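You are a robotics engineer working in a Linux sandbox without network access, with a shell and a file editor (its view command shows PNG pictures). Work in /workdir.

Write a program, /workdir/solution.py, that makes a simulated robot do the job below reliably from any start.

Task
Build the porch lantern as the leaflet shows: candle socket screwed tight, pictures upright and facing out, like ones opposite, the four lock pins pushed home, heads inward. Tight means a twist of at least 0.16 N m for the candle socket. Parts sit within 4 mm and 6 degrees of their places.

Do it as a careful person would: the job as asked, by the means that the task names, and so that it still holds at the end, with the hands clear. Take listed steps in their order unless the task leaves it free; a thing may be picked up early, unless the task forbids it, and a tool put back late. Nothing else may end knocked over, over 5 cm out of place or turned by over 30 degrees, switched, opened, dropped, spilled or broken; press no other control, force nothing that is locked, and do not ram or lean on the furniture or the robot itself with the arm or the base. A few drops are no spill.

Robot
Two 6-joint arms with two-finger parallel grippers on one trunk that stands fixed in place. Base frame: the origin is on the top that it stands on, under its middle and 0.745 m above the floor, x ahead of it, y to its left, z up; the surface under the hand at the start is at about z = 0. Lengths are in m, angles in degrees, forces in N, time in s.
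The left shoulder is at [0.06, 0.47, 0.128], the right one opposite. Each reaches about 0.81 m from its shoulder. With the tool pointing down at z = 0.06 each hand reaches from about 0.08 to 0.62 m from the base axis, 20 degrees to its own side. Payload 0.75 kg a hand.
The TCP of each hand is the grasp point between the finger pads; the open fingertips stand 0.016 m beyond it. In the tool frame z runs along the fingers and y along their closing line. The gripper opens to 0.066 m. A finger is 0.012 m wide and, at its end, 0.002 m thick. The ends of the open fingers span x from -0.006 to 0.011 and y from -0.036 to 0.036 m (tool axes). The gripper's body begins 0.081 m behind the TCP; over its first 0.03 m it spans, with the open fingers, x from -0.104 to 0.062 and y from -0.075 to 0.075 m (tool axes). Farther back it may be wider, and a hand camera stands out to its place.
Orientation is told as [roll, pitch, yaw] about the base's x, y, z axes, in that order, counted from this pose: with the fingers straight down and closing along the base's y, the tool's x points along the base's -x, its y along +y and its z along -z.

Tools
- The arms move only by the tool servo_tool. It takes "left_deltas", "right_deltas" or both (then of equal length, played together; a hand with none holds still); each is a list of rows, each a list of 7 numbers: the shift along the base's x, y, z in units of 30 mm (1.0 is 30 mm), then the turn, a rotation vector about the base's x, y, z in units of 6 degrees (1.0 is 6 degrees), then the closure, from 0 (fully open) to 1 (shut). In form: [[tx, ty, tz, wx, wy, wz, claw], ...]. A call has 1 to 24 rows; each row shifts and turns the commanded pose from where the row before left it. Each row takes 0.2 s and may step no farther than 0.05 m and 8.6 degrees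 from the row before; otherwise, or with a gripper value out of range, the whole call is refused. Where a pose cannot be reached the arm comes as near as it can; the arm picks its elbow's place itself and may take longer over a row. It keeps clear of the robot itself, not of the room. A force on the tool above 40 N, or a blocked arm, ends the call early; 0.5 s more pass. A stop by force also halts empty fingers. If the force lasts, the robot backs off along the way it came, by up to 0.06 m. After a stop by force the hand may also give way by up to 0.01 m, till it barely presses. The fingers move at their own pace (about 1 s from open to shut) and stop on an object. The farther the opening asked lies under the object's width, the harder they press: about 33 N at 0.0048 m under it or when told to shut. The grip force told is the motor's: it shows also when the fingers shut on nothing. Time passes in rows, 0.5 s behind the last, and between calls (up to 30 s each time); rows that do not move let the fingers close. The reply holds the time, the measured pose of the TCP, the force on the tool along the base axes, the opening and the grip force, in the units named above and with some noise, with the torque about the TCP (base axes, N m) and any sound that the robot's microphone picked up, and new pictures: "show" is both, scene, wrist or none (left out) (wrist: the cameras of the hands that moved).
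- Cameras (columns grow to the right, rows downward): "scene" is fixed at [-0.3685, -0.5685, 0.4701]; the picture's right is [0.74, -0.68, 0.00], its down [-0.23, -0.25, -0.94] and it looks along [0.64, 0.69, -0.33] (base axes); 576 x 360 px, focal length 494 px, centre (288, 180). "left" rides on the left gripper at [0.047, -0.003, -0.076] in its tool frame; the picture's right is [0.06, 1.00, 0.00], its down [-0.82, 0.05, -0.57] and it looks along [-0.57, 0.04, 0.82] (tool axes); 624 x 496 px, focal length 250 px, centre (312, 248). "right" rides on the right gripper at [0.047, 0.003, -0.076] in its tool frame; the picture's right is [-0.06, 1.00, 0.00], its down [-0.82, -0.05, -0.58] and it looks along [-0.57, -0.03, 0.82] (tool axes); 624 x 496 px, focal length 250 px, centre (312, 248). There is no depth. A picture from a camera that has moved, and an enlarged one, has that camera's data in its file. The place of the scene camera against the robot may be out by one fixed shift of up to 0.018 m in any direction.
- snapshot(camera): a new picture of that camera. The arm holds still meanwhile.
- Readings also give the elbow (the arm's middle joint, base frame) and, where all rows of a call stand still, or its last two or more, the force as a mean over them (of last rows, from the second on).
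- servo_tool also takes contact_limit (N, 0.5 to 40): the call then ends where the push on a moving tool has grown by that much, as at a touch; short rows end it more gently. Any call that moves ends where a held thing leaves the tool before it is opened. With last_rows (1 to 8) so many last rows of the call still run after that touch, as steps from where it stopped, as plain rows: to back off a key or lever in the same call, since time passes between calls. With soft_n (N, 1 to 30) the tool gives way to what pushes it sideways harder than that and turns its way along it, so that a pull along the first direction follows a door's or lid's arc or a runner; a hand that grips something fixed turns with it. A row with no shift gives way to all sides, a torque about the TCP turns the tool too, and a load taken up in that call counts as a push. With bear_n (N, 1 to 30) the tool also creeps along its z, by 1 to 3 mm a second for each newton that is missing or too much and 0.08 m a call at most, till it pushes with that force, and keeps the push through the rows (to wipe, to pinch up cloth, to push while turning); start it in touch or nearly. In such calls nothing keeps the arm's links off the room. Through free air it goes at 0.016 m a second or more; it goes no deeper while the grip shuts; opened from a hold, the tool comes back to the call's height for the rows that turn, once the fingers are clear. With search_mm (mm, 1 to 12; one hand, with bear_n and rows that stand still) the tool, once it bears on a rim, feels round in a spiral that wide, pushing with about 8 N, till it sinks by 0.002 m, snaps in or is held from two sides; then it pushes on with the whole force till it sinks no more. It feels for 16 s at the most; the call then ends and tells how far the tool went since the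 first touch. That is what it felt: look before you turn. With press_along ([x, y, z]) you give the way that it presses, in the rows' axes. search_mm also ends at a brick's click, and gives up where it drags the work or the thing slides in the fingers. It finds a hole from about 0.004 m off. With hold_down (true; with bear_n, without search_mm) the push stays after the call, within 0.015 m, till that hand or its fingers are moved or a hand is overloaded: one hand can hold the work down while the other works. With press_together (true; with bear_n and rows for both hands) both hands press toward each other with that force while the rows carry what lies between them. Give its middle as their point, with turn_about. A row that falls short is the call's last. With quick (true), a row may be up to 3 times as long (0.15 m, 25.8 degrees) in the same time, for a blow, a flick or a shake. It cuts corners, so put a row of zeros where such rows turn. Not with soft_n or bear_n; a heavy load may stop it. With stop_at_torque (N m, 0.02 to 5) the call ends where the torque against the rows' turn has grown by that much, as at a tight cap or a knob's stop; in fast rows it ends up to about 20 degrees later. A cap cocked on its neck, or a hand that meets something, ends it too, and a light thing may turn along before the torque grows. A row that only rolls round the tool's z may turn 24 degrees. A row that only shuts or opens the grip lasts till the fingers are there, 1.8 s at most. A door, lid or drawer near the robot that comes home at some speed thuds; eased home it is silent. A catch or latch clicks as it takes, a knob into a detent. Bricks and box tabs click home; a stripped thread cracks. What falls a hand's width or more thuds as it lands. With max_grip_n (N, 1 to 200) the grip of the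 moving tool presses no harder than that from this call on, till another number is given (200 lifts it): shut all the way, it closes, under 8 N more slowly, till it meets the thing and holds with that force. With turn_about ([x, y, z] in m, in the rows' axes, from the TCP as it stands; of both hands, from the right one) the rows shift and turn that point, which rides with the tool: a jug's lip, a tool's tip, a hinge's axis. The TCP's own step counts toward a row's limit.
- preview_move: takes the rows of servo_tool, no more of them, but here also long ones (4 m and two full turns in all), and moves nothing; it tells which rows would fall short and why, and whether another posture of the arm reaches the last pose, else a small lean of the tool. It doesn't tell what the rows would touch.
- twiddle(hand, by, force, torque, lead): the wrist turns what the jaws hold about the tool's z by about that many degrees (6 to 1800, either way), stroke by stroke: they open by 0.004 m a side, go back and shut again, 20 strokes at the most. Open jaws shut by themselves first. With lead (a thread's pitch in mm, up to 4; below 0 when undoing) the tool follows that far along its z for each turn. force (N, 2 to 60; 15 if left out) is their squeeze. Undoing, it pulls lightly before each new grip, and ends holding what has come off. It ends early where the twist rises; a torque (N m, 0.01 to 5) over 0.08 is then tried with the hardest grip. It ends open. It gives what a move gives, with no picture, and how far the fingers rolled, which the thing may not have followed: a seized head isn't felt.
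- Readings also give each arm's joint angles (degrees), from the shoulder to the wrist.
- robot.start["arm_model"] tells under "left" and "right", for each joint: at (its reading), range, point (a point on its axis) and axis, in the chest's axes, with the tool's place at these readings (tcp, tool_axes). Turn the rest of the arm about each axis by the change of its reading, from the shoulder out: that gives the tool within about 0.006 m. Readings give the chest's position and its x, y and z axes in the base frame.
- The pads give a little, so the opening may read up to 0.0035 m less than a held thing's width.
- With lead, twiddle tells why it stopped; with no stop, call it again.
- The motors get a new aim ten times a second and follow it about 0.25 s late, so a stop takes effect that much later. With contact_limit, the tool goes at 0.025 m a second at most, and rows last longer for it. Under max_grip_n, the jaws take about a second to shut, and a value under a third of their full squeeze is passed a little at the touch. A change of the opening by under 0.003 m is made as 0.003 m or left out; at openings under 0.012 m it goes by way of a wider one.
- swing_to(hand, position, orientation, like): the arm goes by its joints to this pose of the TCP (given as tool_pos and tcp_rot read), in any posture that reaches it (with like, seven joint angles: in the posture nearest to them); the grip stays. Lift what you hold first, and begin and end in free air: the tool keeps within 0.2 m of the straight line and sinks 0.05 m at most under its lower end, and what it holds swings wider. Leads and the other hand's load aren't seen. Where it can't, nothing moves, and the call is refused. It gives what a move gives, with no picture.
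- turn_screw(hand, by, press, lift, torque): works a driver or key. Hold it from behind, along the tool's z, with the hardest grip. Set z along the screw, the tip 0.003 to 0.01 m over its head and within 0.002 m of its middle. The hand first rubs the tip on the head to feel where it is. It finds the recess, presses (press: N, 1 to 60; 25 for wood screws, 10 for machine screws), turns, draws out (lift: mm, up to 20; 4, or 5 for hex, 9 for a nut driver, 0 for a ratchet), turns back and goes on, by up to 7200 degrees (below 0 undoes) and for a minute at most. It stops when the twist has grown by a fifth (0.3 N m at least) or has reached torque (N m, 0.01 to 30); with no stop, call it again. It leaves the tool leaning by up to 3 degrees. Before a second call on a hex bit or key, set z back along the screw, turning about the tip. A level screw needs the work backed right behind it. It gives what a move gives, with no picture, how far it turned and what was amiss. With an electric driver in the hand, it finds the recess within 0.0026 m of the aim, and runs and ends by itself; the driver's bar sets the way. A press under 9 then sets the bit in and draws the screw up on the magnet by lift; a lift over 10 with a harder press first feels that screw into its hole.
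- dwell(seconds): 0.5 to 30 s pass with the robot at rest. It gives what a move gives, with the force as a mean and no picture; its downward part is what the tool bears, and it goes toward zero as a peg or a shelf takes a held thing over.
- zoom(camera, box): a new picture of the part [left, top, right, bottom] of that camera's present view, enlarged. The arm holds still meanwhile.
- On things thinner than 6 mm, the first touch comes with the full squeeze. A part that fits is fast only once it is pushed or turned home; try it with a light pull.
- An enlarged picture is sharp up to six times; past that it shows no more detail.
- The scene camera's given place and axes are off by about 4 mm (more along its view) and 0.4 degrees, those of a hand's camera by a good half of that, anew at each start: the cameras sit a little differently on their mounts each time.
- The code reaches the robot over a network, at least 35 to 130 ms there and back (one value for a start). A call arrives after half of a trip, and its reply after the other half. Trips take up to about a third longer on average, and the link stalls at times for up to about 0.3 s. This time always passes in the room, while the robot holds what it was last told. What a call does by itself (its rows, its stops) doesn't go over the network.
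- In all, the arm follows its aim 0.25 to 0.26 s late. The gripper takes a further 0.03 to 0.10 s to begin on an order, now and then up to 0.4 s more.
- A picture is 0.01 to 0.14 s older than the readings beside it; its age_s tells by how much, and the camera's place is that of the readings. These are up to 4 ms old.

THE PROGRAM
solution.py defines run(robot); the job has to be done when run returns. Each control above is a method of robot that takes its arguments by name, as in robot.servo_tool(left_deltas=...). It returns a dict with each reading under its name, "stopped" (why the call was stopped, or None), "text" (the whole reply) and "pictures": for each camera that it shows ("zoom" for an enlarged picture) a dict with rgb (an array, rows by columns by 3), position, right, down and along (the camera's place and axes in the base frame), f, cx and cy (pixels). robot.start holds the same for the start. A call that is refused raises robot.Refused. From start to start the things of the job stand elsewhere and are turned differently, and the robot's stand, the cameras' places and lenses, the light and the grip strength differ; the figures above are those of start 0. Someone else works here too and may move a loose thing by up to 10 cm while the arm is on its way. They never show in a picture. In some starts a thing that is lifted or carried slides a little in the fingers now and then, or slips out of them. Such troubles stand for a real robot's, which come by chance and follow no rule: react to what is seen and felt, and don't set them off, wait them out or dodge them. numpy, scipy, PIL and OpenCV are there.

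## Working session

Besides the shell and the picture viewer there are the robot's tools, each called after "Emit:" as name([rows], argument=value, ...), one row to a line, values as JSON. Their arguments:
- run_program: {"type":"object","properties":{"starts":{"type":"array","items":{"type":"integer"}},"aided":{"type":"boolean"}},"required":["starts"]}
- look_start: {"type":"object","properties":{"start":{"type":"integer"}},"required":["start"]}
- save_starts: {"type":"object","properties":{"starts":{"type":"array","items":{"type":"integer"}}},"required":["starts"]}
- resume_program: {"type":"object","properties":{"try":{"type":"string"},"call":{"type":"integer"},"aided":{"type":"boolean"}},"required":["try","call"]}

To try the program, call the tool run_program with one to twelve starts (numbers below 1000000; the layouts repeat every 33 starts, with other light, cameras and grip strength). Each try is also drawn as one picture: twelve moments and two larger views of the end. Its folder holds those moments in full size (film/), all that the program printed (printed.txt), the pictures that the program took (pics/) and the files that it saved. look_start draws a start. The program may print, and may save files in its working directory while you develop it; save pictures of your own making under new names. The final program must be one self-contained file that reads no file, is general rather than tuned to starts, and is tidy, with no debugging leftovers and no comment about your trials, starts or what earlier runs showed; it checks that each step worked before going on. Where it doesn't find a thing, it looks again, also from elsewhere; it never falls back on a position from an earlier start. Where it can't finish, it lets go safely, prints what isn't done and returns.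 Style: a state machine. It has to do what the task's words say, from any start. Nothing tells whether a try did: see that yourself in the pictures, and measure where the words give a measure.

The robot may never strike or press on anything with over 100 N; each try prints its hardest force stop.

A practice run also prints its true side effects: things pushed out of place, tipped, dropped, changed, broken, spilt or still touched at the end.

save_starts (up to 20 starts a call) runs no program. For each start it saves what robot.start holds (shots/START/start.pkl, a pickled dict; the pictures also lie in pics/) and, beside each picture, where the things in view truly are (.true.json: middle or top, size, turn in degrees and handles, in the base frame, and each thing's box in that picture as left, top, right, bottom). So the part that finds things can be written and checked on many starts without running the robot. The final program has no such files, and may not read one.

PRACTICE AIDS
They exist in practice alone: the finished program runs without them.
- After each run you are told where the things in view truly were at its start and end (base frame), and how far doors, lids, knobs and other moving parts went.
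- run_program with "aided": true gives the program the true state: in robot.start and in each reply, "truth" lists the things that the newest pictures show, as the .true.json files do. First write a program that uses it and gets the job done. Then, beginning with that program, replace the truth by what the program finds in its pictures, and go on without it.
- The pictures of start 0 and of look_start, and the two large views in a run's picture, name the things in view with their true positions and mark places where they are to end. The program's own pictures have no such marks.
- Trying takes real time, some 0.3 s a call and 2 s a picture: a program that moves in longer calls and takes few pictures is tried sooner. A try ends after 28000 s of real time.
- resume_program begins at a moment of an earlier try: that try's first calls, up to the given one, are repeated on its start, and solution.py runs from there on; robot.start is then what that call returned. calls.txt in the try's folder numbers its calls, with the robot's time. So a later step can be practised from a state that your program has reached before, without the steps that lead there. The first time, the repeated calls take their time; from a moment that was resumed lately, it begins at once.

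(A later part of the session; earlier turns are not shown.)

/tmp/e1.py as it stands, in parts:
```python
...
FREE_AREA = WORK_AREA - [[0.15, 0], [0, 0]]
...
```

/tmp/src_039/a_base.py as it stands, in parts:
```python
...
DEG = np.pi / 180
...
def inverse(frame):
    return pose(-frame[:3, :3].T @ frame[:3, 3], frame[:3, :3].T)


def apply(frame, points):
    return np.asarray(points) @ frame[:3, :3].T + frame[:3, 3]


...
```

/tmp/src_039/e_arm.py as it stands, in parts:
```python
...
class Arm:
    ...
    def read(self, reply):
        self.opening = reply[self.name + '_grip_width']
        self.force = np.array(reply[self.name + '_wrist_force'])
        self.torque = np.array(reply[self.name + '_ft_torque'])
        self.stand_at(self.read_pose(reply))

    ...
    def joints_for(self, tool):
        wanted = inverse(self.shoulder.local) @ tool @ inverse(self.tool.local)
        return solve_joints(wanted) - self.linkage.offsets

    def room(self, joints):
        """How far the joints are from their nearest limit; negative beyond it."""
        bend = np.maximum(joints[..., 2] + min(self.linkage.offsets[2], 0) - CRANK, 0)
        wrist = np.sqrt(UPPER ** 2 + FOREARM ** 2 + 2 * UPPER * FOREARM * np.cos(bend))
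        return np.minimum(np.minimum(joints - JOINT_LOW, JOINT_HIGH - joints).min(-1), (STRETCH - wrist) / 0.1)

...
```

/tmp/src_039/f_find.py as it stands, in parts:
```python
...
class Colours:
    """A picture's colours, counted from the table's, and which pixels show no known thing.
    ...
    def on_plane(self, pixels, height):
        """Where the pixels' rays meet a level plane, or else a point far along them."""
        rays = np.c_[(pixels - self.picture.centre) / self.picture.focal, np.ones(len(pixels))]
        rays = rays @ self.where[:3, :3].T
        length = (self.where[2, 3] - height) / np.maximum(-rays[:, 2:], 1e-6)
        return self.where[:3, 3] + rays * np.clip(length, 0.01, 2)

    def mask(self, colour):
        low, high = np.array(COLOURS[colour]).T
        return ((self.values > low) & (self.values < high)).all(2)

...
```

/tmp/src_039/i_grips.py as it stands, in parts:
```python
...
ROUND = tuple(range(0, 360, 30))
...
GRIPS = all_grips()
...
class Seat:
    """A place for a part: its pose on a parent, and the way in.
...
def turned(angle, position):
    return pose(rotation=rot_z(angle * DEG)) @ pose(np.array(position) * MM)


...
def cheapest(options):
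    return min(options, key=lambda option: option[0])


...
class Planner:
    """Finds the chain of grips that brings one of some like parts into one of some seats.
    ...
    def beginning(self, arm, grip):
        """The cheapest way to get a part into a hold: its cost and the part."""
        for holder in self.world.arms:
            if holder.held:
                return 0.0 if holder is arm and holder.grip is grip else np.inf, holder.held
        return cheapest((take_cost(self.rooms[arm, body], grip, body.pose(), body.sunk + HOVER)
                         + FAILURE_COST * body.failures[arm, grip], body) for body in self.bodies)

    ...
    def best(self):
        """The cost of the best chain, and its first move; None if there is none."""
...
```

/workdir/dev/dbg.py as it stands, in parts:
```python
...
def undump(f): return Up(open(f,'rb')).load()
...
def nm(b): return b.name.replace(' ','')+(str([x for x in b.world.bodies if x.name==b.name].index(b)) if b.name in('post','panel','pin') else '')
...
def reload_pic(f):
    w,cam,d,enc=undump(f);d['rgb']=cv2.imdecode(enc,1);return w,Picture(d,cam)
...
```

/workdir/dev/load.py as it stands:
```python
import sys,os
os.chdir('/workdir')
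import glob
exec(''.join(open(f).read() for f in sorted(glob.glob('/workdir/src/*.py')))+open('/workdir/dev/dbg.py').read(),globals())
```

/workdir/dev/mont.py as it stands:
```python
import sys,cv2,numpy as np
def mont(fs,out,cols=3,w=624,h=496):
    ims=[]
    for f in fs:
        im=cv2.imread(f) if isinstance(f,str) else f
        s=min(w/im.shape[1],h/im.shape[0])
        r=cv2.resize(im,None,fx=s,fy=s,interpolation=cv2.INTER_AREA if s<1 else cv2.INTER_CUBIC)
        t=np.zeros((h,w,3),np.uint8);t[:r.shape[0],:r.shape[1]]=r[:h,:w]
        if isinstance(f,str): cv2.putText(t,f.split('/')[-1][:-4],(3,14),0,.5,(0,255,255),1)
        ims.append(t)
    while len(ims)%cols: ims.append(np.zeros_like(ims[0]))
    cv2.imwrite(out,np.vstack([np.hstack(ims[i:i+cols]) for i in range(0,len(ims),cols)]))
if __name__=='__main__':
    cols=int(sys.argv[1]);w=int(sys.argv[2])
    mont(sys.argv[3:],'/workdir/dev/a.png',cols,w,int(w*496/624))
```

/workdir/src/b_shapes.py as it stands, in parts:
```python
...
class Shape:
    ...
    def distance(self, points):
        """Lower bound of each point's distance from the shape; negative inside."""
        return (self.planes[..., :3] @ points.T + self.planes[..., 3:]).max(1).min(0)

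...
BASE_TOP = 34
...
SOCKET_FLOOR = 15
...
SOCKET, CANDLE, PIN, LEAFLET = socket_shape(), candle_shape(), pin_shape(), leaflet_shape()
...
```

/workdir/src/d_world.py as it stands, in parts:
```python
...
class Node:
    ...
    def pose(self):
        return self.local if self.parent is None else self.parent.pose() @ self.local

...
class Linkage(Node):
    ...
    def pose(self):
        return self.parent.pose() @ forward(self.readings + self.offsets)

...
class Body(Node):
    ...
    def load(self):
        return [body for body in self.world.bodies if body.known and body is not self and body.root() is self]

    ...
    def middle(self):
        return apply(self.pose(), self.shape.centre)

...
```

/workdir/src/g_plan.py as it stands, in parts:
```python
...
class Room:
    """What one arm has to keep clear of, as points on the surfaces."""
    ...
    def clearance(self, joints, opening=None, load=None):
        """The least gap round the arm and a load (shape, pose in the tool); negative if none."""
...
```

```bash
cd /workdir; grep -n "FAILED" runs/039_start362/log.txt | cut -c1-160; sed -n 1,140p runs/039_start362/log.txt | grep -v " mv \| grip " | cut -c1-170 | sed -n 25,110p
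```

```text
131:[186 p80 374s] FAILED survey the panel was not found
173:[238 p97 487s] FAILED study_finds what seemed to be the pin is none
867:[1103 p235 1780s] FAILED insert the panel did not go in
1179:[1525 p309 2344s] FAILED verify the pin is not in its seat
[65 p20 134s] right fit candle 121 0.66 s5.8 17.7
[66 p21 134s] right fit pin0 65 0.28 s0.5 BAD 0.8
[67 p22 134s] right fit pin0 44 0.30 s1.1 BAD 1.7
[68 p23 134s] right fit pin0 69 0.26 s1.3 BAD 0.6
[69 p24 134s] right fit pin0 64 0.29 s1.5 BAD 2.6
[70 p25 134s] right fit pin0 62 0.31 s2.0 BAD 0.9
[73 p26 149s] o026 right z1.0 Gpostholder 26 0.78 s0.4 0.6|base 97 0.64 s1.2 0.7|post0 11 0.95 s0.4 0.1|panel0 35 0.31 s3.0 BAD 9.3|panel1 28 0.67 s1.5 1.6|postholder 13 
[74 p27 149s] right fit panel2 112 0.27 s1.6 BAD 3.8
[75 p28 149s] right fit socket 251 0.88 s2.1 5.8
[76 p29 149s] right fit pin0 99 0.72 s2.9 5.1
[77 p30 149s] right fit pin1 97 0.32 s3.1 BAD 2.5
[78 p31 149s] right fit pin1 54 0.41 s2.9 BAD 2.1
[79 p32 149s] right fit pin1 74 0.15 s1.5 BAD 2.6
[80 p33 149s] right fit pin1 54 0.22 s1.0 BAD 1.2
[83 p34 162s] o034 right z1.0 base 126 0.82 s0.6 0.3|panel0 42 0.15 s2.3 BAD 4.4|panel1 10 0.47 s0.6 BAD 0.4|candle 54 0.69 s1.9 1.0|pin0 28 0.73 s0.6 0.2
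[84 p35 162s] right fit pin1 66 0.16 s2.1 BAD 2.5
[85 p36 162s] right fit pin1 95 0.27 s2.4 BAD 3.1
[92 p39 178s] o039 left z1.0 Gpostholder 583 0.58 s5.6 2.8|base 45 0.65 s0.6 0.3|post0 141 0.69 s3.5 3.7|post1 130 0.58 s1.8 0.7|post2 117 0.50 s4.5 1.7|post3 108 0.50 s1
[93 p40 178s] left fit pin1 138 0.80 s2.1 2.4
[94 p41 178s] left fit pin2 104 0.74 s2.0 3.6
[99 p42 193s] o042 right z1.0 Gpostholder 157 0.56 s1.3 1.2|base 83 0.66 s0.6 0.8|post0 38 0.55 s0.8 0.5|post1 22 0.63 s0.5 0.2|post2 24 0.53 s0.8 BAD 0.3|post3 38 0.60 s
[100 p43 193s] right fit panel2 110 0.66 s1.3 1.6
[101 p44 193s] right fit panel2 108 0.93 s1.8 6.6
[102 p45 193s] right fit panel3 129 0.53 s1.9 10.1
[104 p47 193s] right fit pin3 73 0.27 s3.0 BAD 3.8
[107 p48 204s] o048 right z1.0 base 31 0.70 s1.1 1.6|panel0 64 0.47 s2.3 BAD 2.7|panel1 80 0.82 s6.5 BAD 1.7|panel1 80 0.84 s5.4 1.5|panel1 80 0.84 s5.0 1.7 JUMP|panel2 6
[108 p49 204s] right fit panel3 96 0.73 s1.8 7.1
[109 p50 204s] right fit pin3 92 0.36 s2.4 BAD 3.7
[110 p51 204s] right fit pin3 108 0.23 s1.3 BAD 2.7
[116 p52 222s] o052 left z1.0 Gpostholder 151 0.67 s2.5 1.6|post1 68 0.66 s2.0 1.7|post2 49 0.60 s0.7 0.2|postholder 29 0.80 s1.2 0.1
[116 p52 222s] left fit frame 160 0.87 s1.4 4.4
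[116 p52 222s] left fit frame 159 0.76 s1.4 4.4
[117 p53 222s] left fit pin3 41 0.61 s1.4 3.9
[122 p54 238s] o054 right z1.0 Gpostholder 111 0.62 s1.3 0.6|base 74 0.63 s0.7 0.5|post0 11 0.85 s0.3 0.1|post2 21 0.80 s0.9 0.4|post3 49 0.58 s2.4 0.9|panel0 63 0.24 s1.
[123 p55 238s] right fit panel3 159 0.95 s1.0 1.7
[127 p56 249s] o056 right z1.0 Gpostholder 26 0.61 s0.6 0.6|base 24 0.76 s0.6 0.6|panel0 43 0.27 s3.1 BAD 8.2|panel1 41 0.79 s2.0 1.2|panel3 48 0.90 s1.2 1.0|postholder 1
[128 p57 249s] right fit panel2 148 0.93 s2.5 6.0
[135 p58 266s] o058 left z1.0 Gpostholder 213 0.48 s1.6 1.0|frame 121 0.90 s1.3 1.6|post1 102 0.50 s1.6 0.7|post2 81 0.40 s0.8 BAD 0.2|postholder 25 0.62 s0.8 0.1|pin1 22
[143 p59 289s] o059 right z1.0 panel0 43 0.03 s0.9 BAD 1.9|panel3 21 0.76 s2.0 1.5|candle 51 0.75 s2.4 0.9|socket 116 0.73 s1.0 0.3|pin0 30 0.83 s1.0 0.2
[147 p60 299s] o060 right z1.0 Gpostholder 246 0.70 s1.7 0.4|base 85 0.78 s0.5 0.4|frame 49 0.81 s1.6 1.3|post0 71 0.76 s1.8 0.3|post1 56 0.68 s1.3 0.2|post2 23 0.62 s1.4
[148 p61 299s] right fit panel2 55 0.19 s1.3 BAD 6.8
[149 p62 299s] right fit panel2 44 0.58 s1.6 10.4
[153 p63 310s] o063 right z1.0 Gpostholder 261 0.56 s1.6 0.3|base 59 0.78 s0.8 1.0|frame 43 0.80 s1.5 1.1|post0 58 0.58 s1.1 0.4|post1 39 0.52 s0.9 0.1|post2 53 0.55 s1.2
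[154 p64 310s] right fit panel2 23 0.43 s1.2 BAD 2.0
[155 p65 310s] right fit panel2 34 0.48 s1.0 BAD 2.0
[158 p66 320s] o066 right z1.0 Gpostholder 203 0.59 s1.3 0.6|base 101 0.74 s1.4 0.9|frame 37 0.73 s1.2 0.8|post0 48 0.64 s1.4 0.5|post1 34 0.54 s0.6 0.2|post2 35 0.62 s1.
[159 p67 320s] right fit panel2 121 0.94 s1.3 4.0
[162 p68 329s] o068 right z1.0 Gpostholder 214 0.60 s1.1 0.9|base 105 0.70 s1.8 0.8|frame 42 0.73 s1.4 1.0|post0 49 0.64 s1.1 0.3|post1 34 0.52 s0.7 0.0|post2 39 0.62 s1.
[163 p69 329s] right fit panel2 147 0.94 s1.3 2.7
[166 p70 338s] o070 right z1.0 Gpostholder 264 0.71 s2.5 0.4|base 139 0.81 s0.7 0.5|frame 51 0.78 s0.9 0.7|post0 80 0.69 s1.6 0.4|post1 63 0.71 s1.8 0.3|post2 20 0.67 s0.
[167 p71 338s] right fit panel2 59 0.10 s0.3 BAD 0.9
[168 p72 338s] right fit panel2 40 0.25 s2.8 BAD 22.0
[171 p73 348s] o073 right z1.0 Gpostholder 180 0.66 s0.7 0.4|base 118 0.76 s0.4 0.2|frame 24 0.80 s0.6 0.3|post0 37 0.78 s0.8 0.2|post1 13 0.72 s0.8 0.2|post2 37 0.61 s0.
[172 p74 348s] right fit panel2 158 0.95 s1.4 2.2
[176 p75 358s] o075 right z1.0 base 87 0.77 s1.0 0.9|panel0 79 0.17 s2.5 BAD 0.6|panel1 69 0.66 s2.8 0.3|panel3 61 0.63 s4.7 1.1|candle 57 0.73 s1.6 0.6|socket 128 0.56 s
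[177 p76 358s] right fit panel2 128 0.51 s2.8 2.7
[178 p77 358s] right fit panel2 94 0.49 s1.9 10.2
[184 p78 374s] o078 left z1.0 Gpostholder 216 0.72 s2.1 0.6|frame 55 0.80 s0.4 0.1|post0 32 0.62 s0.8 0.3|post1 40 0.71 s1.1 0.3|post2 43 0.64 s1.5 0.3|post3 42 0.60 s1.7
[185 p79 374s] left fit panel2 111 0.14 s0.8 BAD 2.0
[186 p80 374s] left fit panel2 103 0.14 s0.5 BAD 2.1
[186 p80 374s] left off [ 0.83 -0.02 -0.2  -3.39 -0.05  0.46] sh [ 1.5  1.   2.2 -0.2  0.3 -0. ] cam [ 0.6 -1.2 -3.6 -0.3 -0.2 -0.1]
[186 p80 374s] right off [-1.15 -0.04 -0.08  2.49  0.61 -1.67] sh [ 0.  -5.6  1.9  0.1  0.1 -0. ] cam [ 0.2  1.5 -5.7  0.  -0.1 -0.1]
[186 p80 374s] base [455  96  21] 45; frame [452 535  22] 127; socket [160 104  13] -4; candle [ 276 -168   37] -2; postholder [409 335  16] 79; panelholder ???; leaflet 
[186 p80 374s] FAILED survey the panel was not found
[186 p80 374s] == recover real 686 cpu 92
[188 p80 380s] == choose real 688 cpu 92
[188 p80 380s] == seek real 688 cpu 92
[188 p80 380s] == choose real 688 cpu 92
[188 p80 380s] == survey real 688 cpu 92
[193 p81 391s] o081 right z1.0 base 24 0.43 s0.4 BAD 0.5|panel1 51 0.64 s0.7 0.4|panel3 37 0.73 s2.9 1.4|panel3 37 0.78 s2.0 2.3 JUMP|candle 57 0.65 s1.1 0.4|socket 70 0.
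[194 p82 391s] right fit panel0 112 0.61 s2.8 4.1
```

```bash
cd /workdir; grep -H "FAILED" runs/03[5-9]_start*/log.txt | sed 's/.*FAILED //' | sed 's/[0-9]* mm/N mm/' | sort | uniq -c | sort -rn | cut -c1-150; grep -H "slipped\|left the tool\|thud" runs/03[0-9]_start*/log.txt | cut -c1-220 | head -20; python dev/lint.py
```

```text
     26 carry no free way for the left arm
     24 choose no grip brings the pin to its place
     17 survey the socket was not found
     16 seek the panel holder was not found again
     13 study_panels the pictures on the panels were not made out
     11 choose no grip brings the candle to its place
     11 carry the post slipped out of the left hand
      9 study_finds what seemed to be the pin is none
      9 approach the pin is not where it was
      8 grasp the fingers did not get round the pin
      8 choose no grip brings the socket to its place
      8 choose no grip brings the panel to its place
      7 verify the pin stands N mm out
      7 survey the pin was not found
      7 survey the panel was not found
      7 insert the socket did not go in
      7 grasp the fingers did not get round the frame
      6 seek the post holder was not found again
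      5 insert the post did not go in
      4 verify the pin is not in its seat
      4 study_finds the left arm was stopped on its way: out of reach
      4 carry the socket slipped out of the left hand
      3 study_finds what seemed to be the post is none
      3 approach the panel is not where it was
      2 verify the panel is not where it was left
      2 insert the panel did not go in
      2 carry the pin slipped out of the right hand
      2 carry the candle slipped out of the right hand
      2 carry the candle slipped out of the left hand
      1 verify the pin is not where it was left
      1 press the panel does not run in its grooves
      1 grasp the fingers did not get round the socket
      1 grasp the fingers did not close on the pin
      1 grasp servo_tool was refused: row 1 steps farther than a row can; nothing moved
      1 drag the base slipped out of the left hand
      1 carry the pin slipped out of the left hand
      1 carry no free way for the right arm
      1 approach the panel does not stand as planned
      1 approach the frame does not stand as planned
runs/035_start29/log.txt:[173 p39 294s] FAILED drag the base slipped out of the left hand
runs/036_start110/log.txt:[1206 p208 1833s] STOPPED servo_tool stopped in row 3 (left hand): the held thing left the tool; the commanded pose is now the measured one
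runs/036_start182/log.txt:[839 p134 1411s] ['heard: thud']
runs/036_start253/log.txt:[182 p72 332s] FAILED carry the socket slipped out of the left hand
runs/038_start1/log.txt:[192 p56 380s] FAILED carry the socket slipped out of the left hand
runs/038_start13/log.txt:[153 p47 343s] FAILED carry the post slipped out of the left hand
runs/038_start13/log.txt:[204 p55 450s] FAILED carry the post slipped out of the left hand
runs/038_start13/log.txt:[246 p63 535s] FAILED carry the post slipped out of the left hand
runs/038_start15/log.txt:[144 p49 334s] ['heard: thud']
runs/038_start15/log.txt:[145 p49 334s] FAILED carry the pin slipped out of the left hand
runs/038_start15/log.txt:[193 p60 422s] FAILED carry the pin slipped out of the right hand
runs/038_start19/log.txt:[359 p139 760s] FAILED carry the post slipped out of the left hand
runs/038_start19/log.txt:[436 p156 935s] FAILED carry the post slipped out of the left hand
runs/038_start19/log.txt:[514 p174 1136s] FAILED carry the post slipped out of the left hand
runs/038_start20/log.txt:[174 p54 398s] FAILED carry the post slipped out of the left hand
runs/038_start20/log.txt:[242 p67 543s] FAILED carry the post slipped out of the left hand
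runs/038_start25/log.txt:[226 p73 484s] FAILED carry the post slipped out of the left hand
runs/038_start25/log.txt:[275 p85 586s] FAILED carry the post slipped out of the left hand
runs/038_start25/log.txt:[329 p93 704s] FAILED carry the post slipped out of the left hand
runs/038_start30/log.txt:[197 p73 410s] FAILED carry the pin slipped out of the right hand
unused local most __init__
unused local rim frame_shape
unused local strength edge_map
unused local angle edge_map
unused local view screen
unused local start close_along
unused local colours identify
unused local waiting endings
unused local point relay_costs
unused local low free_spots
unused local back gaps
unused local quarter study_panels
unused local kind genexpr
unused global Exception
unused global tuple
unknown attrs {'equations', 'start', 'simplices', 'Counter', 'Refused'}
never read {'__len__'}
long lines 9 lines 2863
```

```bash
cd /workdir; grep -H "no grip brings the candle\|no grip brings the socket\|socket was not found\|no grip brings the panel" runs/03[5-9]_start*/log.txt | awk -F: '{print $1}' | uniq -c; grep -H "slipped" runs/038_start*/log.txt | grep "candle\|socket" | cut -c1-140; awk 'length>120{print FILENAME": "FNR": "length}' src/*.py; grep -n "slipped" -B12 -A6 runs/036_start253/log.txt | cut -c1-260 | head -40
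```

```text
      8 runs/035_start18/log.txt
      8 runs/035_start2/log.txt
      7 runs/036_start253/log.txt
      4 runs/038_start0/log.txt
      3 runs/038_start1/log.txt
      3 runs/038_start4/log.txt
      5 runs/038_start5/log.txt
      3 runs/038_start6/log.txt
      3 runs/038_start9/log.txt
runs/038_start1/log.txt:[192 p56 380s] FAILED carry the socket slipped out of the left hand
runs/038_start4/log.txt:[144 p48 311s] FAILED carry the socket slipped out of the left hand
runs/038_start4/log.txt:[195 p59 424s] FAILED carry the socket slipped out of the left hand
runs/038_start5/log.txt:[139 p44 308s] FAILED carry the candle slipped out of the left hand
runs/038_start5/log.txt:[229 p65 582s] FAILED carry the candle slipped out of the right hand
runs/038_start6/log.txt:[148 p46 331s] FAILED carry the candle slipped out of the right hand
runs/038_start9/log.txt:[173 p71 331s] FAILED carry the candle slipped out of the left hand
src/b_shapes.py: 159: 121
src/e_arm.py: 175: 121
src/f_find.py: 96: 123
src/f_find.py: 99: 121
src/f_find.py: 101: 125
src/f_find.py: 102: 121
src/h_eyes.py: 80: 122
src/i_grips.py: 320: 121
src/z_job.py: 444: 123
115-[160 p68 311s]  mv l 1  at [213.3 -80.2  94.9] miss [-0.5  0.5 -8.1] [0.7 0.3 0. ] F [-7.0, 23.3, -5.3] Mz 0.02 w 56.0 eq [0.0, 0.5, 0.6, -0.2, -0.4, -0.0] sag [0.1, 0.3, 0.9, -0.0, -0.2, -0.1]
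116-[161 p69 311s] o069 left z3.1 socket 395 0.91 s1.6 1.2
117-[163 p69 314s]  mv l 4  at [213.7 -79.3  46.3] miss [ -0.1   1.  -11.8] [ 1.2  0.1 -0.2] F [6.2, -26.4, 1.2] Mz 0.01 w 56.0 eq [-0.0, 1.4, -0.4, 0.2, 0.2, 0.1] sag [0.1, 0.6, 0.7, 0.0, -0.1, -0.0]
118-[164 p69 315s]  mv l 1  at [213.8 -79.3  46.7] miss [  0.    1.  -11.5] [1.  0.6 0. ] F [7.3, -27.1, 1.0] Mz -0.06 w 56.0 eq [0.1, 1.3, -0.3, -0.3, 0.1, 0.1] sag [0.1, 0.9, 0.6, -0.1, -0.1, 0.0]
119-[165 p70 315s] o070 left z2.3 socket 394 0.94 s0.7 0.2
120-[165 p70 315s] == grasp real 480 cpu 58
121-[171 p70 322s]  adv l left -1.1 (lat|left|F) 2.0|14.0|-1 1.7|7.1|0 1.2|5.0|-0 0.8|3.5|-0 1.2|1.5|0 1.0|-1.1|-0 rot [-0.1 -0.   0. ] w 56.0
122-[172 p70 324s]  grip l 0.0 -> 40.9 33.9 shift [0.1 0.1 0. ]
123-[173 p71 324s] o071 left z2.0 socket 342 0.94 s1.4 1.9
124-[179 p71 331s]  adv l left -3.6 (lat|left|F) 1.1|15.4|6 1.4|13.2|8 0.4|7.2|6 0.8|4.7|4 0.4|1.3|8 1.9|-3.6|2 rot [-0.1  0.1 -0.1] w 40.9
125-[180 p72 331s] o072 left z2.0 socket 331 0.93 s0.1 0.0
126-[180 p72 331s] == carry real 502 cpu 59
127:[182 p72 332s] FAILED carry the socket slipped out of the left hand
128-[182 p72 332s] == recover real 514 cpu 59
129-[184 p72 339s] == choose real 516 cpu 59
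130-[184 p72 339s] == survey real 516 cpu 59
131-[185 p72 341s]  grip l 66.0 -> 66.1 0.1 shift [ 0.  -0.2  1.1]
132-[188 p72 349s]  mv l 14  at [133.1  95.3 364. ] miss [-1.4 -0.5  0.4] [ 0.  -0.2  0. ] F [1.9, -2.9, -2.9] Mz -0.13 w 66.1 eq [-0.3, 0.1, -0.2, 0.3, 0.1, -0.2] sag [-0.0, 1.0, 0.5, 0.0, -0.0, -0.0]
133-[189 p73 349s] o073 left z1.0 Gpanelholder 208 0.73 s1.8 0.8|Gpostholder 275 0.78 s1.8 0.8|base 101 0.75 s1.0 0.8|frame 24 0.94 s0.7 0.3|panelholder 58 0.79 s0.3 0.4|post0 59 0.76 s1.6 0.8|post1 56 0.88 s1.1 0.3|post2 79 0.90 s1.8 0.3|post3 16 0.89 s1.0 0.
```

```bash
cd /workdir; for s in 0 1 4 5 6 9; do echo "--- $s"; grep "FAILED" runs/038_start$s/log.txt | cut -c1-110 | head -8; done; ls runs/038_start6/s*; cat dev/truth.py; cat dev/extra_drop.py
```

```text
--- 0
[152 p43 342s] FAILED survey the socket was not found
[231 p64 514s] FAILED survey the socket was not found
[318 p83 713s] FAILED survey the socket was not found
[404 p102 918s] FAILED survey the socket was not found
--- 1
[192 p56 380s] FAILED carry the socket slipped out of the left hand
[315 p106 641s] FAILED survey the socket was not found
[421 p149 869s] FAILED survey the socket was not found
[536 p198 1116s] FAILED survey the socket was not found
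--- 4
[144 p48 311s] FAILED carry the socket slipped out of the left hand
[195 p59 424s] FAILED carry the socket slipped out of the left hand
[309 p108 672s] FAILED survey the socket was not found
[413 p147 912s] FAILED survey the socket was not found
[519 p189 1149s] FAILED survey the socket was not found
--- 5
[139 p44 308s] FAILED carry the candle slipped out of the left hand
[162 p51 366s] FAILED choose no grip brings the candle to its place
[178 p56 426s] FAILED choose no grip brings the candle to its place
[229 p65 582s] FAILED carry the candle slipped out of the right hand
[267 p80 666s] FAILED choose no grip brings the candle to its place
[282 p85 726s] FAILED choose no grip brings the candle to its place
[296 p90 781s] FAILED choose no grip brings the candle to its place
--- 6
[148 p46 331s] FAILED carry the candle slipped out of the right hand
[186 p59 411s] FAILED choose no grip brings the candle to its place
[199 p64 438s] FAILED choose no grip brings the candle to its place
[212 p69 485s] FAILED choose no grip brings the candle to its place
--- 9
[173 p71 331s] FAILED carry the candle slipped out of the left hand
[197 p78 393s] FAILED choose no grip brings the candle to its place
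[212 p83 452s] FAILED choose no grip brings the candle to its place
[228 p89 514s] FAILED choose no grip brings the candle to its place
runs/038_start6/s0000_calibrate.pkl
runs/038_start6/s0058_survey.pkl
runs/038_start6/s0097_choose.pkl
runs/038_start6/s0097_study_finds.pkl
runs/038_start6/s0101_choose.pkl
runs/038_start6/s0101_study_finds.pkl
runs/038_start6/s0106_choose.pkl
runs/038_start6/s0106_study_finds.pkl
runs/038_start6/s0110_choose.pkl
runs/038_start6/s0110_study_finds.pkl
runs/038_start6/s0113_choose.pkl
runs/038_start6/s0113_study_finds.pkl
runs/038_start6/s0117_approach.pkl
runs/038_start6/s0117_choose.pkl
runs/038_start6/s0127_grasp.pkl
runs/038_start6/s0143_carry.pkl
runs/038_start6/s0148_recover.pkl
runs/038_start6/s0150_choose.pkl
runs/038_start6/s0150_seek.pkl
runs/038_start6/s0159_choose.pkl
runs/038_start6/s0159_survey.pkl
runs/038_start6/s0180_choose.pkl
runs/038_start6/s0180_study_finds.pkl
runs/038_start6/s0186_choose.pkl
runs/038_start6/s0186_recover.pkl
runs/038_start6/s0188_choose.pkl
runs/038_start6/s0188_seek.pkl
runs/038_start6/s0188_survey.pkl
runs/038_start6/s0193_choose.pkl
runs/038_start6/s0193_study_finds.pkl
runs/038_start6/s0199_choose.pkl
runs/038_start6/s0199_recover.pkl
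runs/038_start6/s0201_choose.pkl
runs/038_start6/s0201_seek.pkl
runs/038_start6/s0201_survey.pkl
runs/038_start6/s0206_choose.pkl
runs/038_start6/s0206_study_finds.pkl
runs/038_start6/s0212_choose.pkl
runs/038_start6/s0212_recover.pkl
runs/038_start6/solution.py
import json,numpy as np
def things(s):
    th={}
    for c in ('scene','left','right'):
        for t in json.load(open(f'/workdir/shots/{s}/pics/000_{c}.true.json'))['things']: th[(t['name'],tuple(t['centre']))]=t
    return list(th.values())
TESTS={0:'socket',1:'socket',4:'socket',5:'candle',6:'candle',9:'candle',13:'post',19:'post',20:'post',25:'post',15:'pin',30:'pin'}
DR=np.random.default_rng(int(time.time()*1e3)%100000)
def which(robot):
    return min(TESTS,key=lambda k:norm(np.subtract(pickle.load(open(f'/workdir/shots/{k}/start.pkl','rb'))['left_tool_pos'],robot.start['left_tool_pos'])))
@wrap(Job,'choose')
def _(old,s):
    if 'kind' not in D: D['kind']=TESTS[which(D['robot'])];D['drops']=0;log('TEST',D['kind'])
    k=D['kind']
    if 'survey' in s.passed and not D.get('faked') and not s.finds:
        D['faked']=1;s.passed|={s.base,s.socket,s.candle,*s.pins}
        for b in {'candle':[s.socket],'post':[s.socket,s.candle],'pin':[s.socket,s.candle]}.get(k,[]): b.seat,b.fast=Seat(None,b.pose()),True
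        D['part']=None
    if D.get('done'): raise KeyboardInterrupt
    return old(s)
@wrap(Job,'room_making_move')
def _(old,s):
    if D['kind']!='pin': return None
    p=D['part'] or s.pins[0];sp=[x for x in free_spots(Room(s.left,[p,*s.world.arms]),.05) if .12<norm(x-p.middle())<.3]
    m=Planner(s.world,[p],[Seat(None,pose(sp[i],rot_z(DR.uniform(0,7)))) for i in DR.permutation(len(sp))[:4]],s.noise()).best()[1]
    if not m: raise StepFailed('test: no grip')
    return m
@wrap(Job,'carry')
def _(old,s):
    b,a,seat=s.move.body,s.move.arm,s.move.seat;D['part']=b
    if D['drops']>=3 or not seat.parent and b.shape is not PIN: return old(s)
    D['drops']+=1;s.setbacks=0;s.park(s.other(a));a.anchor()
    for _ in range(60):
        g=seat.waiting();lo=.35
        if D['drops']>1 or b.shape is PIN:
            ang=DR.uniform(0,7);g=pose(g[:3,3]+(*DR.normal(0,.07,2),DR.uniform(.03,.12)),turn(np.array([np.cos(ang),np.sin(ang),0])*DR.uniform(10,60)*DEG*(D['drops']>1))@g[:3,:3]);lo=.6
        j=a.joints_for(g@inverse(b.local))
        if a.room(j)>0 and (D['drops']==1 and b.shape is not PIN or Room(a).clearance(j,load=(b.shape,b.local))>.015): break
    ch=[a.joints]+Room(a).route(j);path=[st for x,y in zip(ch,ch[1:]) for st in joint_line(x,y)[::-2][::-1]]
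    rows=a.rows([p-a.sag for p in path+path[-1:]],.025);i=int(len(rows)*DR.uniform(lo,.9));rows+=[[0.]*6+[1.] for _ in range(8)]
    for r in rows[i:i+4]: r[6]=float(1-min(a.grip.width+.012,WIDEST)/WIDEST)
    w=a.pose_at(path[int(i/(len(rows)-8)*len(path))])@b.local;say('DROP',nm(b),(w[:3,3]*1e3).round(),'tilt %.0f'%(tilt_of(w)/DEG))
    a.send(rows);raise StepFailed('test: it did not fall')
@wrap(Job,'study_finds')
def _(old,s):
    b=s.finds[-1];r=old(s)
    if D.get('drops'): say('FOUND',nm(b),(b.middle()*1e3).round(),'z',b.pose()[:3,2].round(2),'votes',b.votes.round())
    return r
@wrap(Job,'release')
def _(old,s):
    r=old(s)
    if D['drops']>=3 and (s.move.body.seat or D['kind']=='pin'): D['done']=1
    return r
STOP=lambda s,name: name=='screw' or D['n']>620 or s.setbacks>3
```

```bash
cd /workdir; cat > /tmp/t3.py <<'EOF'
exec(open('/workdir/dev/load.py').read())
for f in ('038_start6/s0186_choose','038_start6/s0199_choose',*[g[5:-4] for g in sorted(glob.glob('runs/038_start9/s*_recover.pkl'))[1:2]+sorted(glob.glob('runs/038_start5/s*_recover.pkl'))[1:2]+sorted(glob.glob('runs/038_start5/s*_recover.pkl'))[4:5]]):
    job,n,pic=undump(f'runs/{f}.pkl')
    job.world.area=FREE_AREA.copy();job.world.floor=0
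    c=job.candle
    print(f,c.known,(c.middle()*1e3).round(),c.pose()[:3,:3].round(2).tolist(),'socket',(job.socket.middle()*1e3).round(),job.socket.seat)
    seats=[Seat(job.base,turned(yaw,(0,0,BASE_TOP+SOCKET_FLOOR)),15,[((0,0,0),job.base,(0,0,64))]) for yaw in ROUND]
    P=Planner(job.world,[c],seats)
    st=[P.beginning(*h)[0] for h in P.holds]
    print(' starts',[(a.name[0],g.lean,round(s,1)) for (a,g),s in zip(P.holds,st) if s<np.inf])
    print(' ends',collections.Counter((a.name[0],g.lean) for (a,g),e in zip(P.holds,[cheapest(o) for o in zip(*map(P.endings,seats))]) if e[0]<np.inf))
    P.best()
print(collections.Counter(g.lean for g in GRIPS[CANDLE]),collections.Counter(g.lean for g in GRIPS[SOCKET]))
EOF
OMP_NUM_THREADS=1 python /tmp/t3.py
```

```text
038_start6/s0186_choose True [ 576. -224.   20.] [[0.01, 0.82, 0.58], [-0.02, 0.58, -0.82], [-1.0, 0.0, 0.02]] socket [538. -67.  14.] <__main__.Seat object at 0x7f765ff61010>
 starts []
 ends Counter({('l', 0): 12, ('l', 8): 12, ('l', 16): 12, ('l', 24): 12, ('l', 32): 12, ('l', 40): 12, ('l', 48): 12, ('l', 56): 12, ('l', -8): 12, ('l', -16): 12, ('l', -24): 12, ('l', -32): 12, ('l', -40): 12, ('l', 68): 12, ('l', 80): 12, ('r', 40): 12, ('r', 48): 12, ('r', 56): 12, ('r', 68): 12})
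[0 p0] PLAN inf None 16s
038_start6/s0199_choose True [ 566. -210.   19.] [[-0.0, -0.81, -0.58], [0.01, -0.58, 0.81], [-1.0, -0.0, 0.01]] socket [539. -67.  14.] <__main__.Seat object at 0x7f7660291ff0>
 starts [('r', 92, np.float64(1.0))]
 ends Counter({('l', 0): 12, ('l', 8): 12, ('l', 16): 12, ('l', 24): 12, ('l', 32): 12, ('l', 40): 12, ('l', 48): 12, ('l', 56): 12, ('l', -8): 12, ('l', -16): 12, ('l', -24): 12, ('l', -32): 12, ('l', -40): 12, ('l', 68): 12, ('l', 80): 12, ('r', 40): 12, ('r', 48): 12, ('r', 56): 12, ('r', 68): 12})
[0 p0] PLAN inf None 44s
038_start9/s0197_recover True [325. 263.  19.] [[0.02, -0.19, 0.98], [0.01, 0.98, 0.19], [-1.0, 0.01, 0.02]] socket [307. 298.  15.] <__main__.Seat object at 0x7f7660040870>
 starts []
 ends Counter({('l', 0): 12, ('l', 8): 12, ('l', 16): 12, ('l', 24): 12, ('l', 32): 12, ('l', 40): 12, ('l', 48): 12, ('l', 56): 12, ('l', -8): 12, ('l', -16): 12, ('l', -24): 12, ('l', -32): 12, ('l', -40): 12, ('l', 68): 12, ('l', 80): 12, ('r', 32): 12, ('r', 40): 12, ('r', 48): 12, ('r', 56): 12, ('r', -32): 12, ('r', -40): 12, ('r', 68): 12, ('r', 80): 12})
[0 p0] PLAN inf None 12s
038_start5/s0162_recover True [275. 134.  19.] [[0.02, -0.34, 0.94], [0.0, 0.94, 0.34], [-1.0, -0.01, 0.02]] socket [184. 127.  15.] <__main__.Seat object at 0x7f7674d61e50>
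 starts []
 ends Counter({('l', 8): 12, ('l', 16): 12, ('l', 24): 12, ('l', 32): 12, ('l', 40): 12, ('l', 48): 12, ('l', 56): 12, ('l', -8): 12, ('l', -16): 12, ('l', -24): 12, ('l', -32): 12, ('l', -40): 12, ('l', 68): 12, ('l', 80): 12, ('r', 0): 12, ('r', 8): 12, ('r', 16): 12, ('r', 24): 12, ('r', 32): 12, ('r', 40): 12, ('r', 48): 12, ('r', 56): 12, ('r', -8): 12, ('r', -16): 12, ('r', -24): 12, ('r', -32): 12, ('r', -40): 12, ('r', 68): 12, ('r', 80): 12})
[0 p0] PLAN inf None 18s
038_start5/s0267_recover True [ 250. -176.   18.] [[0.02, -0.34, 0.94], [-0.02, 0.94, 0.34], [-1.0, -0.02, 0.01]] socket [185. 127.  15.] <__main__.Seat object at 0x7f7674d61090>
 starts []
 ends Counter({('l', 8): 12, ('l', 16): 12, ('l', 24): 12, ('l', 32): 12, ('l', 40): 12, ('l', 48): 12, ('l', 56): 12, ('l', -8): 12, ('l', -16): 12, ('l', -24): 12, ('l', -32): 12, ('l', -40): 12, ('l', 68): 12, ('l', 80): 12, ('r', 0): 12, ('r', 8): 12, ('r', 16): 12, ('r', 24): 12, ('r', 32): 12, ('r', 40): 12, ('r', 48): 12, ('r', 56): 12, ('r', -8): 12, ('r', -16): 12, ('r', -24): 12, ('r', -32): 12, ('r', -40): 12, ('r', 68): 12, ('r', 80): 12})
[0 p0] PLAN inf None 17s
Counter({0: 12, 8: 12, 16: 12, 24: 12, 32: 12, 40: 12, 48: 12, 56: 12, -8: 12, -16: 12, -24: 12, -32: 12, -40: 12, 68: 12, 80: 12, 92: 12}) Counter({0: 12, 8: 12, 16: 12, 24: 12, 32: 12, 40: 12, 48: 12, 56: 12, -8: 12, -16: 12, -24: 12, -32: 12, -40: 12, 64: 12, 72: 12})
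```

```bash
cd /workdir; grep -n "left the tool" -B9 -A5 runs/036_start110/log.txt | cut -c1-250; echo; grep -n "thud" -B7 -A4 runs/036_start182/log.txt | cut -c1-250; echo; grep -c "JUMP" runs/039_start*/log.txt
```

```text
932-[1196 p207 1810s] MOVE pin1 left grip lean-24 [ 4. -6. 25.] -> [442.  55. 186.] short0
933-[1198 p207 1819s]  mv r 23  at [ 267.  -369.4  357.2] miss [-5.8 -1.4  2.8] [ 0.7 -0.7  0.4] F [3.4, 2.1, 5.8] Mz -0.04 w 66.0 eq [-0.2, -1.4, 0.4, 0.7, 0.1, -0.5] sag [-0.0, 0.8, 0.5, -0.1, 0.0, -0.0]
934-[1199 p207 1820s]  mv r 1  at [ 270.7 -368.1  356.7] miss [-2.1 -0.1  2.3] [ 0.4 -0.3  0.3] F [-3.0, -1.0, -6.6] Mz 0.03 w 66.0 eq [-0.2, -0.4, -0.1, 0.5, 0.1, -0.3] sag [-0.1, 0.6, 0.4, 0.2, 0.1, -0.2]
935-[1200 p207 1822s]  grip l 50.6 -> 50.9 0.0 shift [-0.1 -0.2  0.7]
936-[1202 p207 1828s]  mv l 19  at [423.1  55.6 212.7] miss [ -1.9   0.1 -19.8] [ 2.5  1.9 -0.2] F [4.7, -7.0, 2.7] Mz 0.09 w 50.9 eq [-0.1, -1.3, 6.7, -0.6, -2.0, -1.0] sag [-0.1, 0.3, 0.7, -0.1, -0.3, -0.3]
937-[1203 p207 1829s]  mv l 1  at [423.5  57.2 215.2] miss [ -1.5   1.8 -17.3] [ 2.7  1.9 -0. ] F [-5.3, 6.2, -1.7] Mz -0.12 w 50.9 eq [0.0, -0.4, 4.4, -0.2, -0.6, -0.3] sag [-0.0, 0.1, 1.0, -0.2, -0.6, -0.4]
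938-[1204 p208 1829s] o208 left z2.1 Gbase 446 0.77 s4.8 2.8|Gbase 446 0.77 s3.2 2.8 JUMP|pin1 73 0.78 s1.1 0.3|frame 157 0.92 s0.8 0.2|post3 45 0.83 s0.3 0.1|candle 32 0.68 s0.5 0.1|socket 71 0.80 s0.3 0.1|pin3 60 0.82 s3.2 2.0
939-[1204 p208 1829s] == pinch real 3297 cpu 244
940-[1205 p208 1832s]  adv l left -5.7 (lat|left|F) 6.6|-5.7|4 rot [ 2.7  1.4 -0.1] w 50.9
941:[1206 p208 1833s] STOPPED servo_tool stopped in row 3 (left hand): the held thing left the tool; the commanded pose is now the measured one
942-[1206 p208 1833s]  grip l 38.6 -> 37.2 0.6 shift [-1.5  0.5  3. ]
943-[1208 p208 1842s]  grip l 0.0 -> 24.7 33.1 shift [0.4 0.2 0.5]
944-[1209 p208 1843s]  grip l 38.7 -> 38.6 0.2 shift [ 0.4 -0.  -0.3]
945-[1227 p208 1862s]  adv l left -11.0 (lat|left|F) 3.7|26.9|-1 9.5|28.5|1 8.7|29.0|-1 10.1|40.3|1 2.4|22.3|-10 7.5|28.5|-1 5.8|24.5|-2 6.6|22.8|2 6.2|22.3|4 10.5|20.5|2 8.7|18.1|5 11.3|14.6|2 14.7|13.5|2 11.9|6.1|-2 17.7|14.8|3 19.5|14.9|4 17.4|7.2
946-[1227 p208 1862s] == verify real 3367 cpu 244

669-[834 p134 1382s] FAILED carry no free way for the left arm
670-[834 p134 1382s] == recover real 2514 cpu 248
671-[836 p134 1390s] == choose real 2524 cpu 248
672-[836 p134 1390s] PLAN 4.4 panel0 left grip61 lean-40 [ 25.   0. 138.] -> [288. 109.  34.] short40 7s
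673-[836 p134 1390s] == carry real 2533 cpu 255
674-[837 p134 1398s] FAILED carry no free way for the left arm
675-[837 p134 1398s] == give_up real 2548 cpu 261
676:[839 p134 1411s] ['heard: thud']
677-[839 p134 1411s]  grip l 19.0 -> 18.9 0.0 shift [ 0.2  0.1 -0.1]
678-[844 p134 1416s]  adv l left -0.3 (lat|left|F) 2.2|25.0|6 3.6|20.1|6 1.3|14.3|6 1.4|6.7|4 3.1|-0.3|6 rot [-0.6 -0.4  0.1] w 18.9
679-[844 p134 1416s] == finish real 2581 cpu 266
680-[847 p134 1425s]  mv l 22  at [263.8 369.9 347.7] miss [-2.4 -0.3  0.8] [-0.4 -0.1  0.1] F [4.4, -2.8, 4.5] Mz -0.01 w 18.9 eq [-0.2, -0.5, 0.2, -0.1, 0.0, -0.4] sag [-0.2, 0.3, 0.5, 0.1, 0.0, -0.1]

runs/039_start338/log.txt:50
runs/039_start340/log.txt:33
runs/039_start341/log.txt:27
runs/039_start347/log.txt:16
runs/039_start352/log.txt:22
runs/039_start353/log.txt:32
runs/039_start354/log.txt:28
runs/039_start356/log.txt:25
runs/039_start357/log.txt:13
runs/039_start358/log.txt:3
runs/039_start361/log.txt:31
runs/039_start362/log.txt:47
```

```bash
cd /workdir; cat > /tmp/t3.py <<'EOF'
exec(open('/workdir/dev/load.py').read())
for f in ('038_start6/s0186_choose',*[g[5:-4] for g in sorted(glob.glob('runs/038_start9/s*_recover.pkl'))[1:2]+sorted(glob.glob('runs/038_start5/s*_recover.pkl'))[1:2]+sorted(glob.glob('runs/038_start5/s*_recover.pkl'))[4:5]]):
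    job,n,pic=undump(f'runs/{f}.pkl')
    c=job.candle
    print(f,sorted((round(b.shape.distance(apply(inverse(b.pose())@c.pose(),c.shape.skin)).min()*1e3),nm(b)) for b in job.world.bodies if b.known and b is not c)[:3])
    for a in job.world.arms:
        R=Room(a,[c,*job.world.arms],slack=.007)
        print(a.name,[(g.lean,round(a.room(a.joints_for(c.pose()@g.pose))/DEG),round(R.clearance(a.joints_for(c.pose()@g.pose),g.wide)*1e3)) for g in GRIPS[CANDLE] if (c.pose()@g.pose)[2,2]<-.75])
EOF
OMP_NUM_THREADS=1 python /tmp/t3.py
```

```text
038_start6/s0186_choose [(3, 'leaflet'), (101, 'socket'), (109, 'panelholder')]
left [(48, -11, -1000), (56, -7, -1000), (68, -5, -1000), (80, -4, -1000), (92, -4, -1000), (68, -7, -1000), (80, -6, -1000), (92, -6, -1000), (68, -7, -1000), (80, -6, -1000), (92, -6, -1000)]
right [(48, -6, -1000), (56, -5, -1000), (68, 2, -28), (80, 7, -25), (92, 12, -24), (68, 29, -21), (80, 30, -18), (92, 22, -7), (68, -6, -1000), (80, -5, -1000), (92, -5, -1000)]
038_start9/s0197_recover [(0, 'socket'), (25, 'pin3'), (56, 'base')]
left [(48, 33, -3), (56, 40, -2), (68, 45, -2), (80, 38, -2), (92, 31, -2), (68, 28, -1), (80, 36, -1), (92, 43, -1), (68, 31, -32), (80, 22, -30), (92, 14, -14)]
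right [(48, -8, -1000), (56, -6, -1000), (68, -5, -1000), (80, -4, -1000), (92, -4, -1000), (68, -6, -1000), (80, -5, -1000), (92, -5, -1000), (68, -7, -1000), (80, -6, -1000), (92, -6, -1000)]
038_start5/s0162_recover [(3, 'pin0'), (32, 'socket'), (33, 'postholder')]
left [(48, 36, -27), (56, 40, -20), (68, 45, -19), (80, 48, -2), (92, 46, -1), (68, 26, -4), (80, 29, -3), (92, 31, -3), (68, 29, -29), (80, 19, -30), (92, 5, -26)]
right [(48, -7, -1000), (56, -5, -1000), (68, -4, -1000), (80, -3, -1000), (92, -3, -1000), (68, -5, -1000), (80, -1, -3), (92, 16, -3), (68, -6, -1000), (80, -5, -1000), (92, -5, -1000)]
038_start5/s0267_recover [(1, 'panelholder'), (10, 'panel3'), (24, 'panel2')]
left [(56, -6, -1000), (68, -4, -1000), (80, -3, -1000), (92, -3, -1000), (68, -6, -1000), (80, -6, -1000), (92, -5, -1000), (68, 13, -3), (80, 16, -2), (92, 16, 0)]
right [(56, 37, -22), (68, 45, -18), (80, 43, -19), (92, 35, -17), (68, 40, -29), (80, 30, -28), (92, 21, -26), (68, 28, -3), (80, 37, -2), (92, 43, 0)]
```

```bash
cd /workdir; cat > /tmp/t4.py <<'EOF'
exec(open('/workdir/dev/load.py').read())
import re
out=[]
for run,first in (('036_start253',73),('038_start0',20),('038_start1',57),('038_start4',60)):
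    best=[]
    for f in sorted(glob.glob(f'runs/{run}/w*.pkl')):
        i=int(f[-7:-4])
        if i<first or i>first+45: continue
        try: w,p=reload_pic(f)
        except Exception as e: print(run,e);break
        if p.focal/p.camera.lens.focal>1.05: continue
        m=Colours(w,p).mask('brass').astype(np.uint8)
        n,lab,st,cen=cv2.connectedComponentsWithStats(m)
        C=Colours(w,p)
        for k in range(1,n):
            if 150<st[k,4]<3000 and max(st[k,2:4])<70:
                g=C.on_plane(cen[k:k+1],.02)[0]
                best.append((st[k,4],i,cen[k],g,p.rgb))
    best.sort(key=lambda b:-b[0])
    for a,i,c,g,rgb in best[:4]:
        print(run,i,a,(g*1e3).round())
        im=cv2.getRectSubPix(np.ascontiguousarray(rgb[:,:,::-1]),(110,90),tuple(map(float,c)));fn=f'/tmp/k{run[-4:]}_{i}.jpg';cv2.imwrite(fn,cv2.resize(im,None,fx=4,fy=4,interpolation=cv2.INTER_CUBIC));out.append(fn)
os.system('python dev/mont.py 4 400 '+' '.join(out))
EOF
OMP_NUM_THREADS=1 python /tmp/t4.py
```

```text
036_start253 99 1790 [-420. -393.   20.]
036_start253 90 1766 [350.   9.  20.]
036_start253 103 1377 [-448.  291.   20.]
036_start253 103 1220 [-443.   12.   20.]
038_start0 44 2193 [-454.  -36.   20.]
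038_start0 26 1415 [-296.  103.   20.]
038_start0 27 1140 [-392. -130.   20.]
038_start0 64 1059 [-549. -455.   20.]
038_start1 100 1623 [376. 198.  20.]
038_start1 88 1303 [-397. -478.   20.]
038_start1 75 1235 [376. 199.  20.]
038_start1 71 1156 [377. 200.  20.]
038_start4 99 1540 [-191.  349.   20.]
038_start4 82 1111 [-358. -328.   20.]
038_start4 72 1059 [262.  82.  20.]
038_start4 99 960 [-89. -52.  20.]
```

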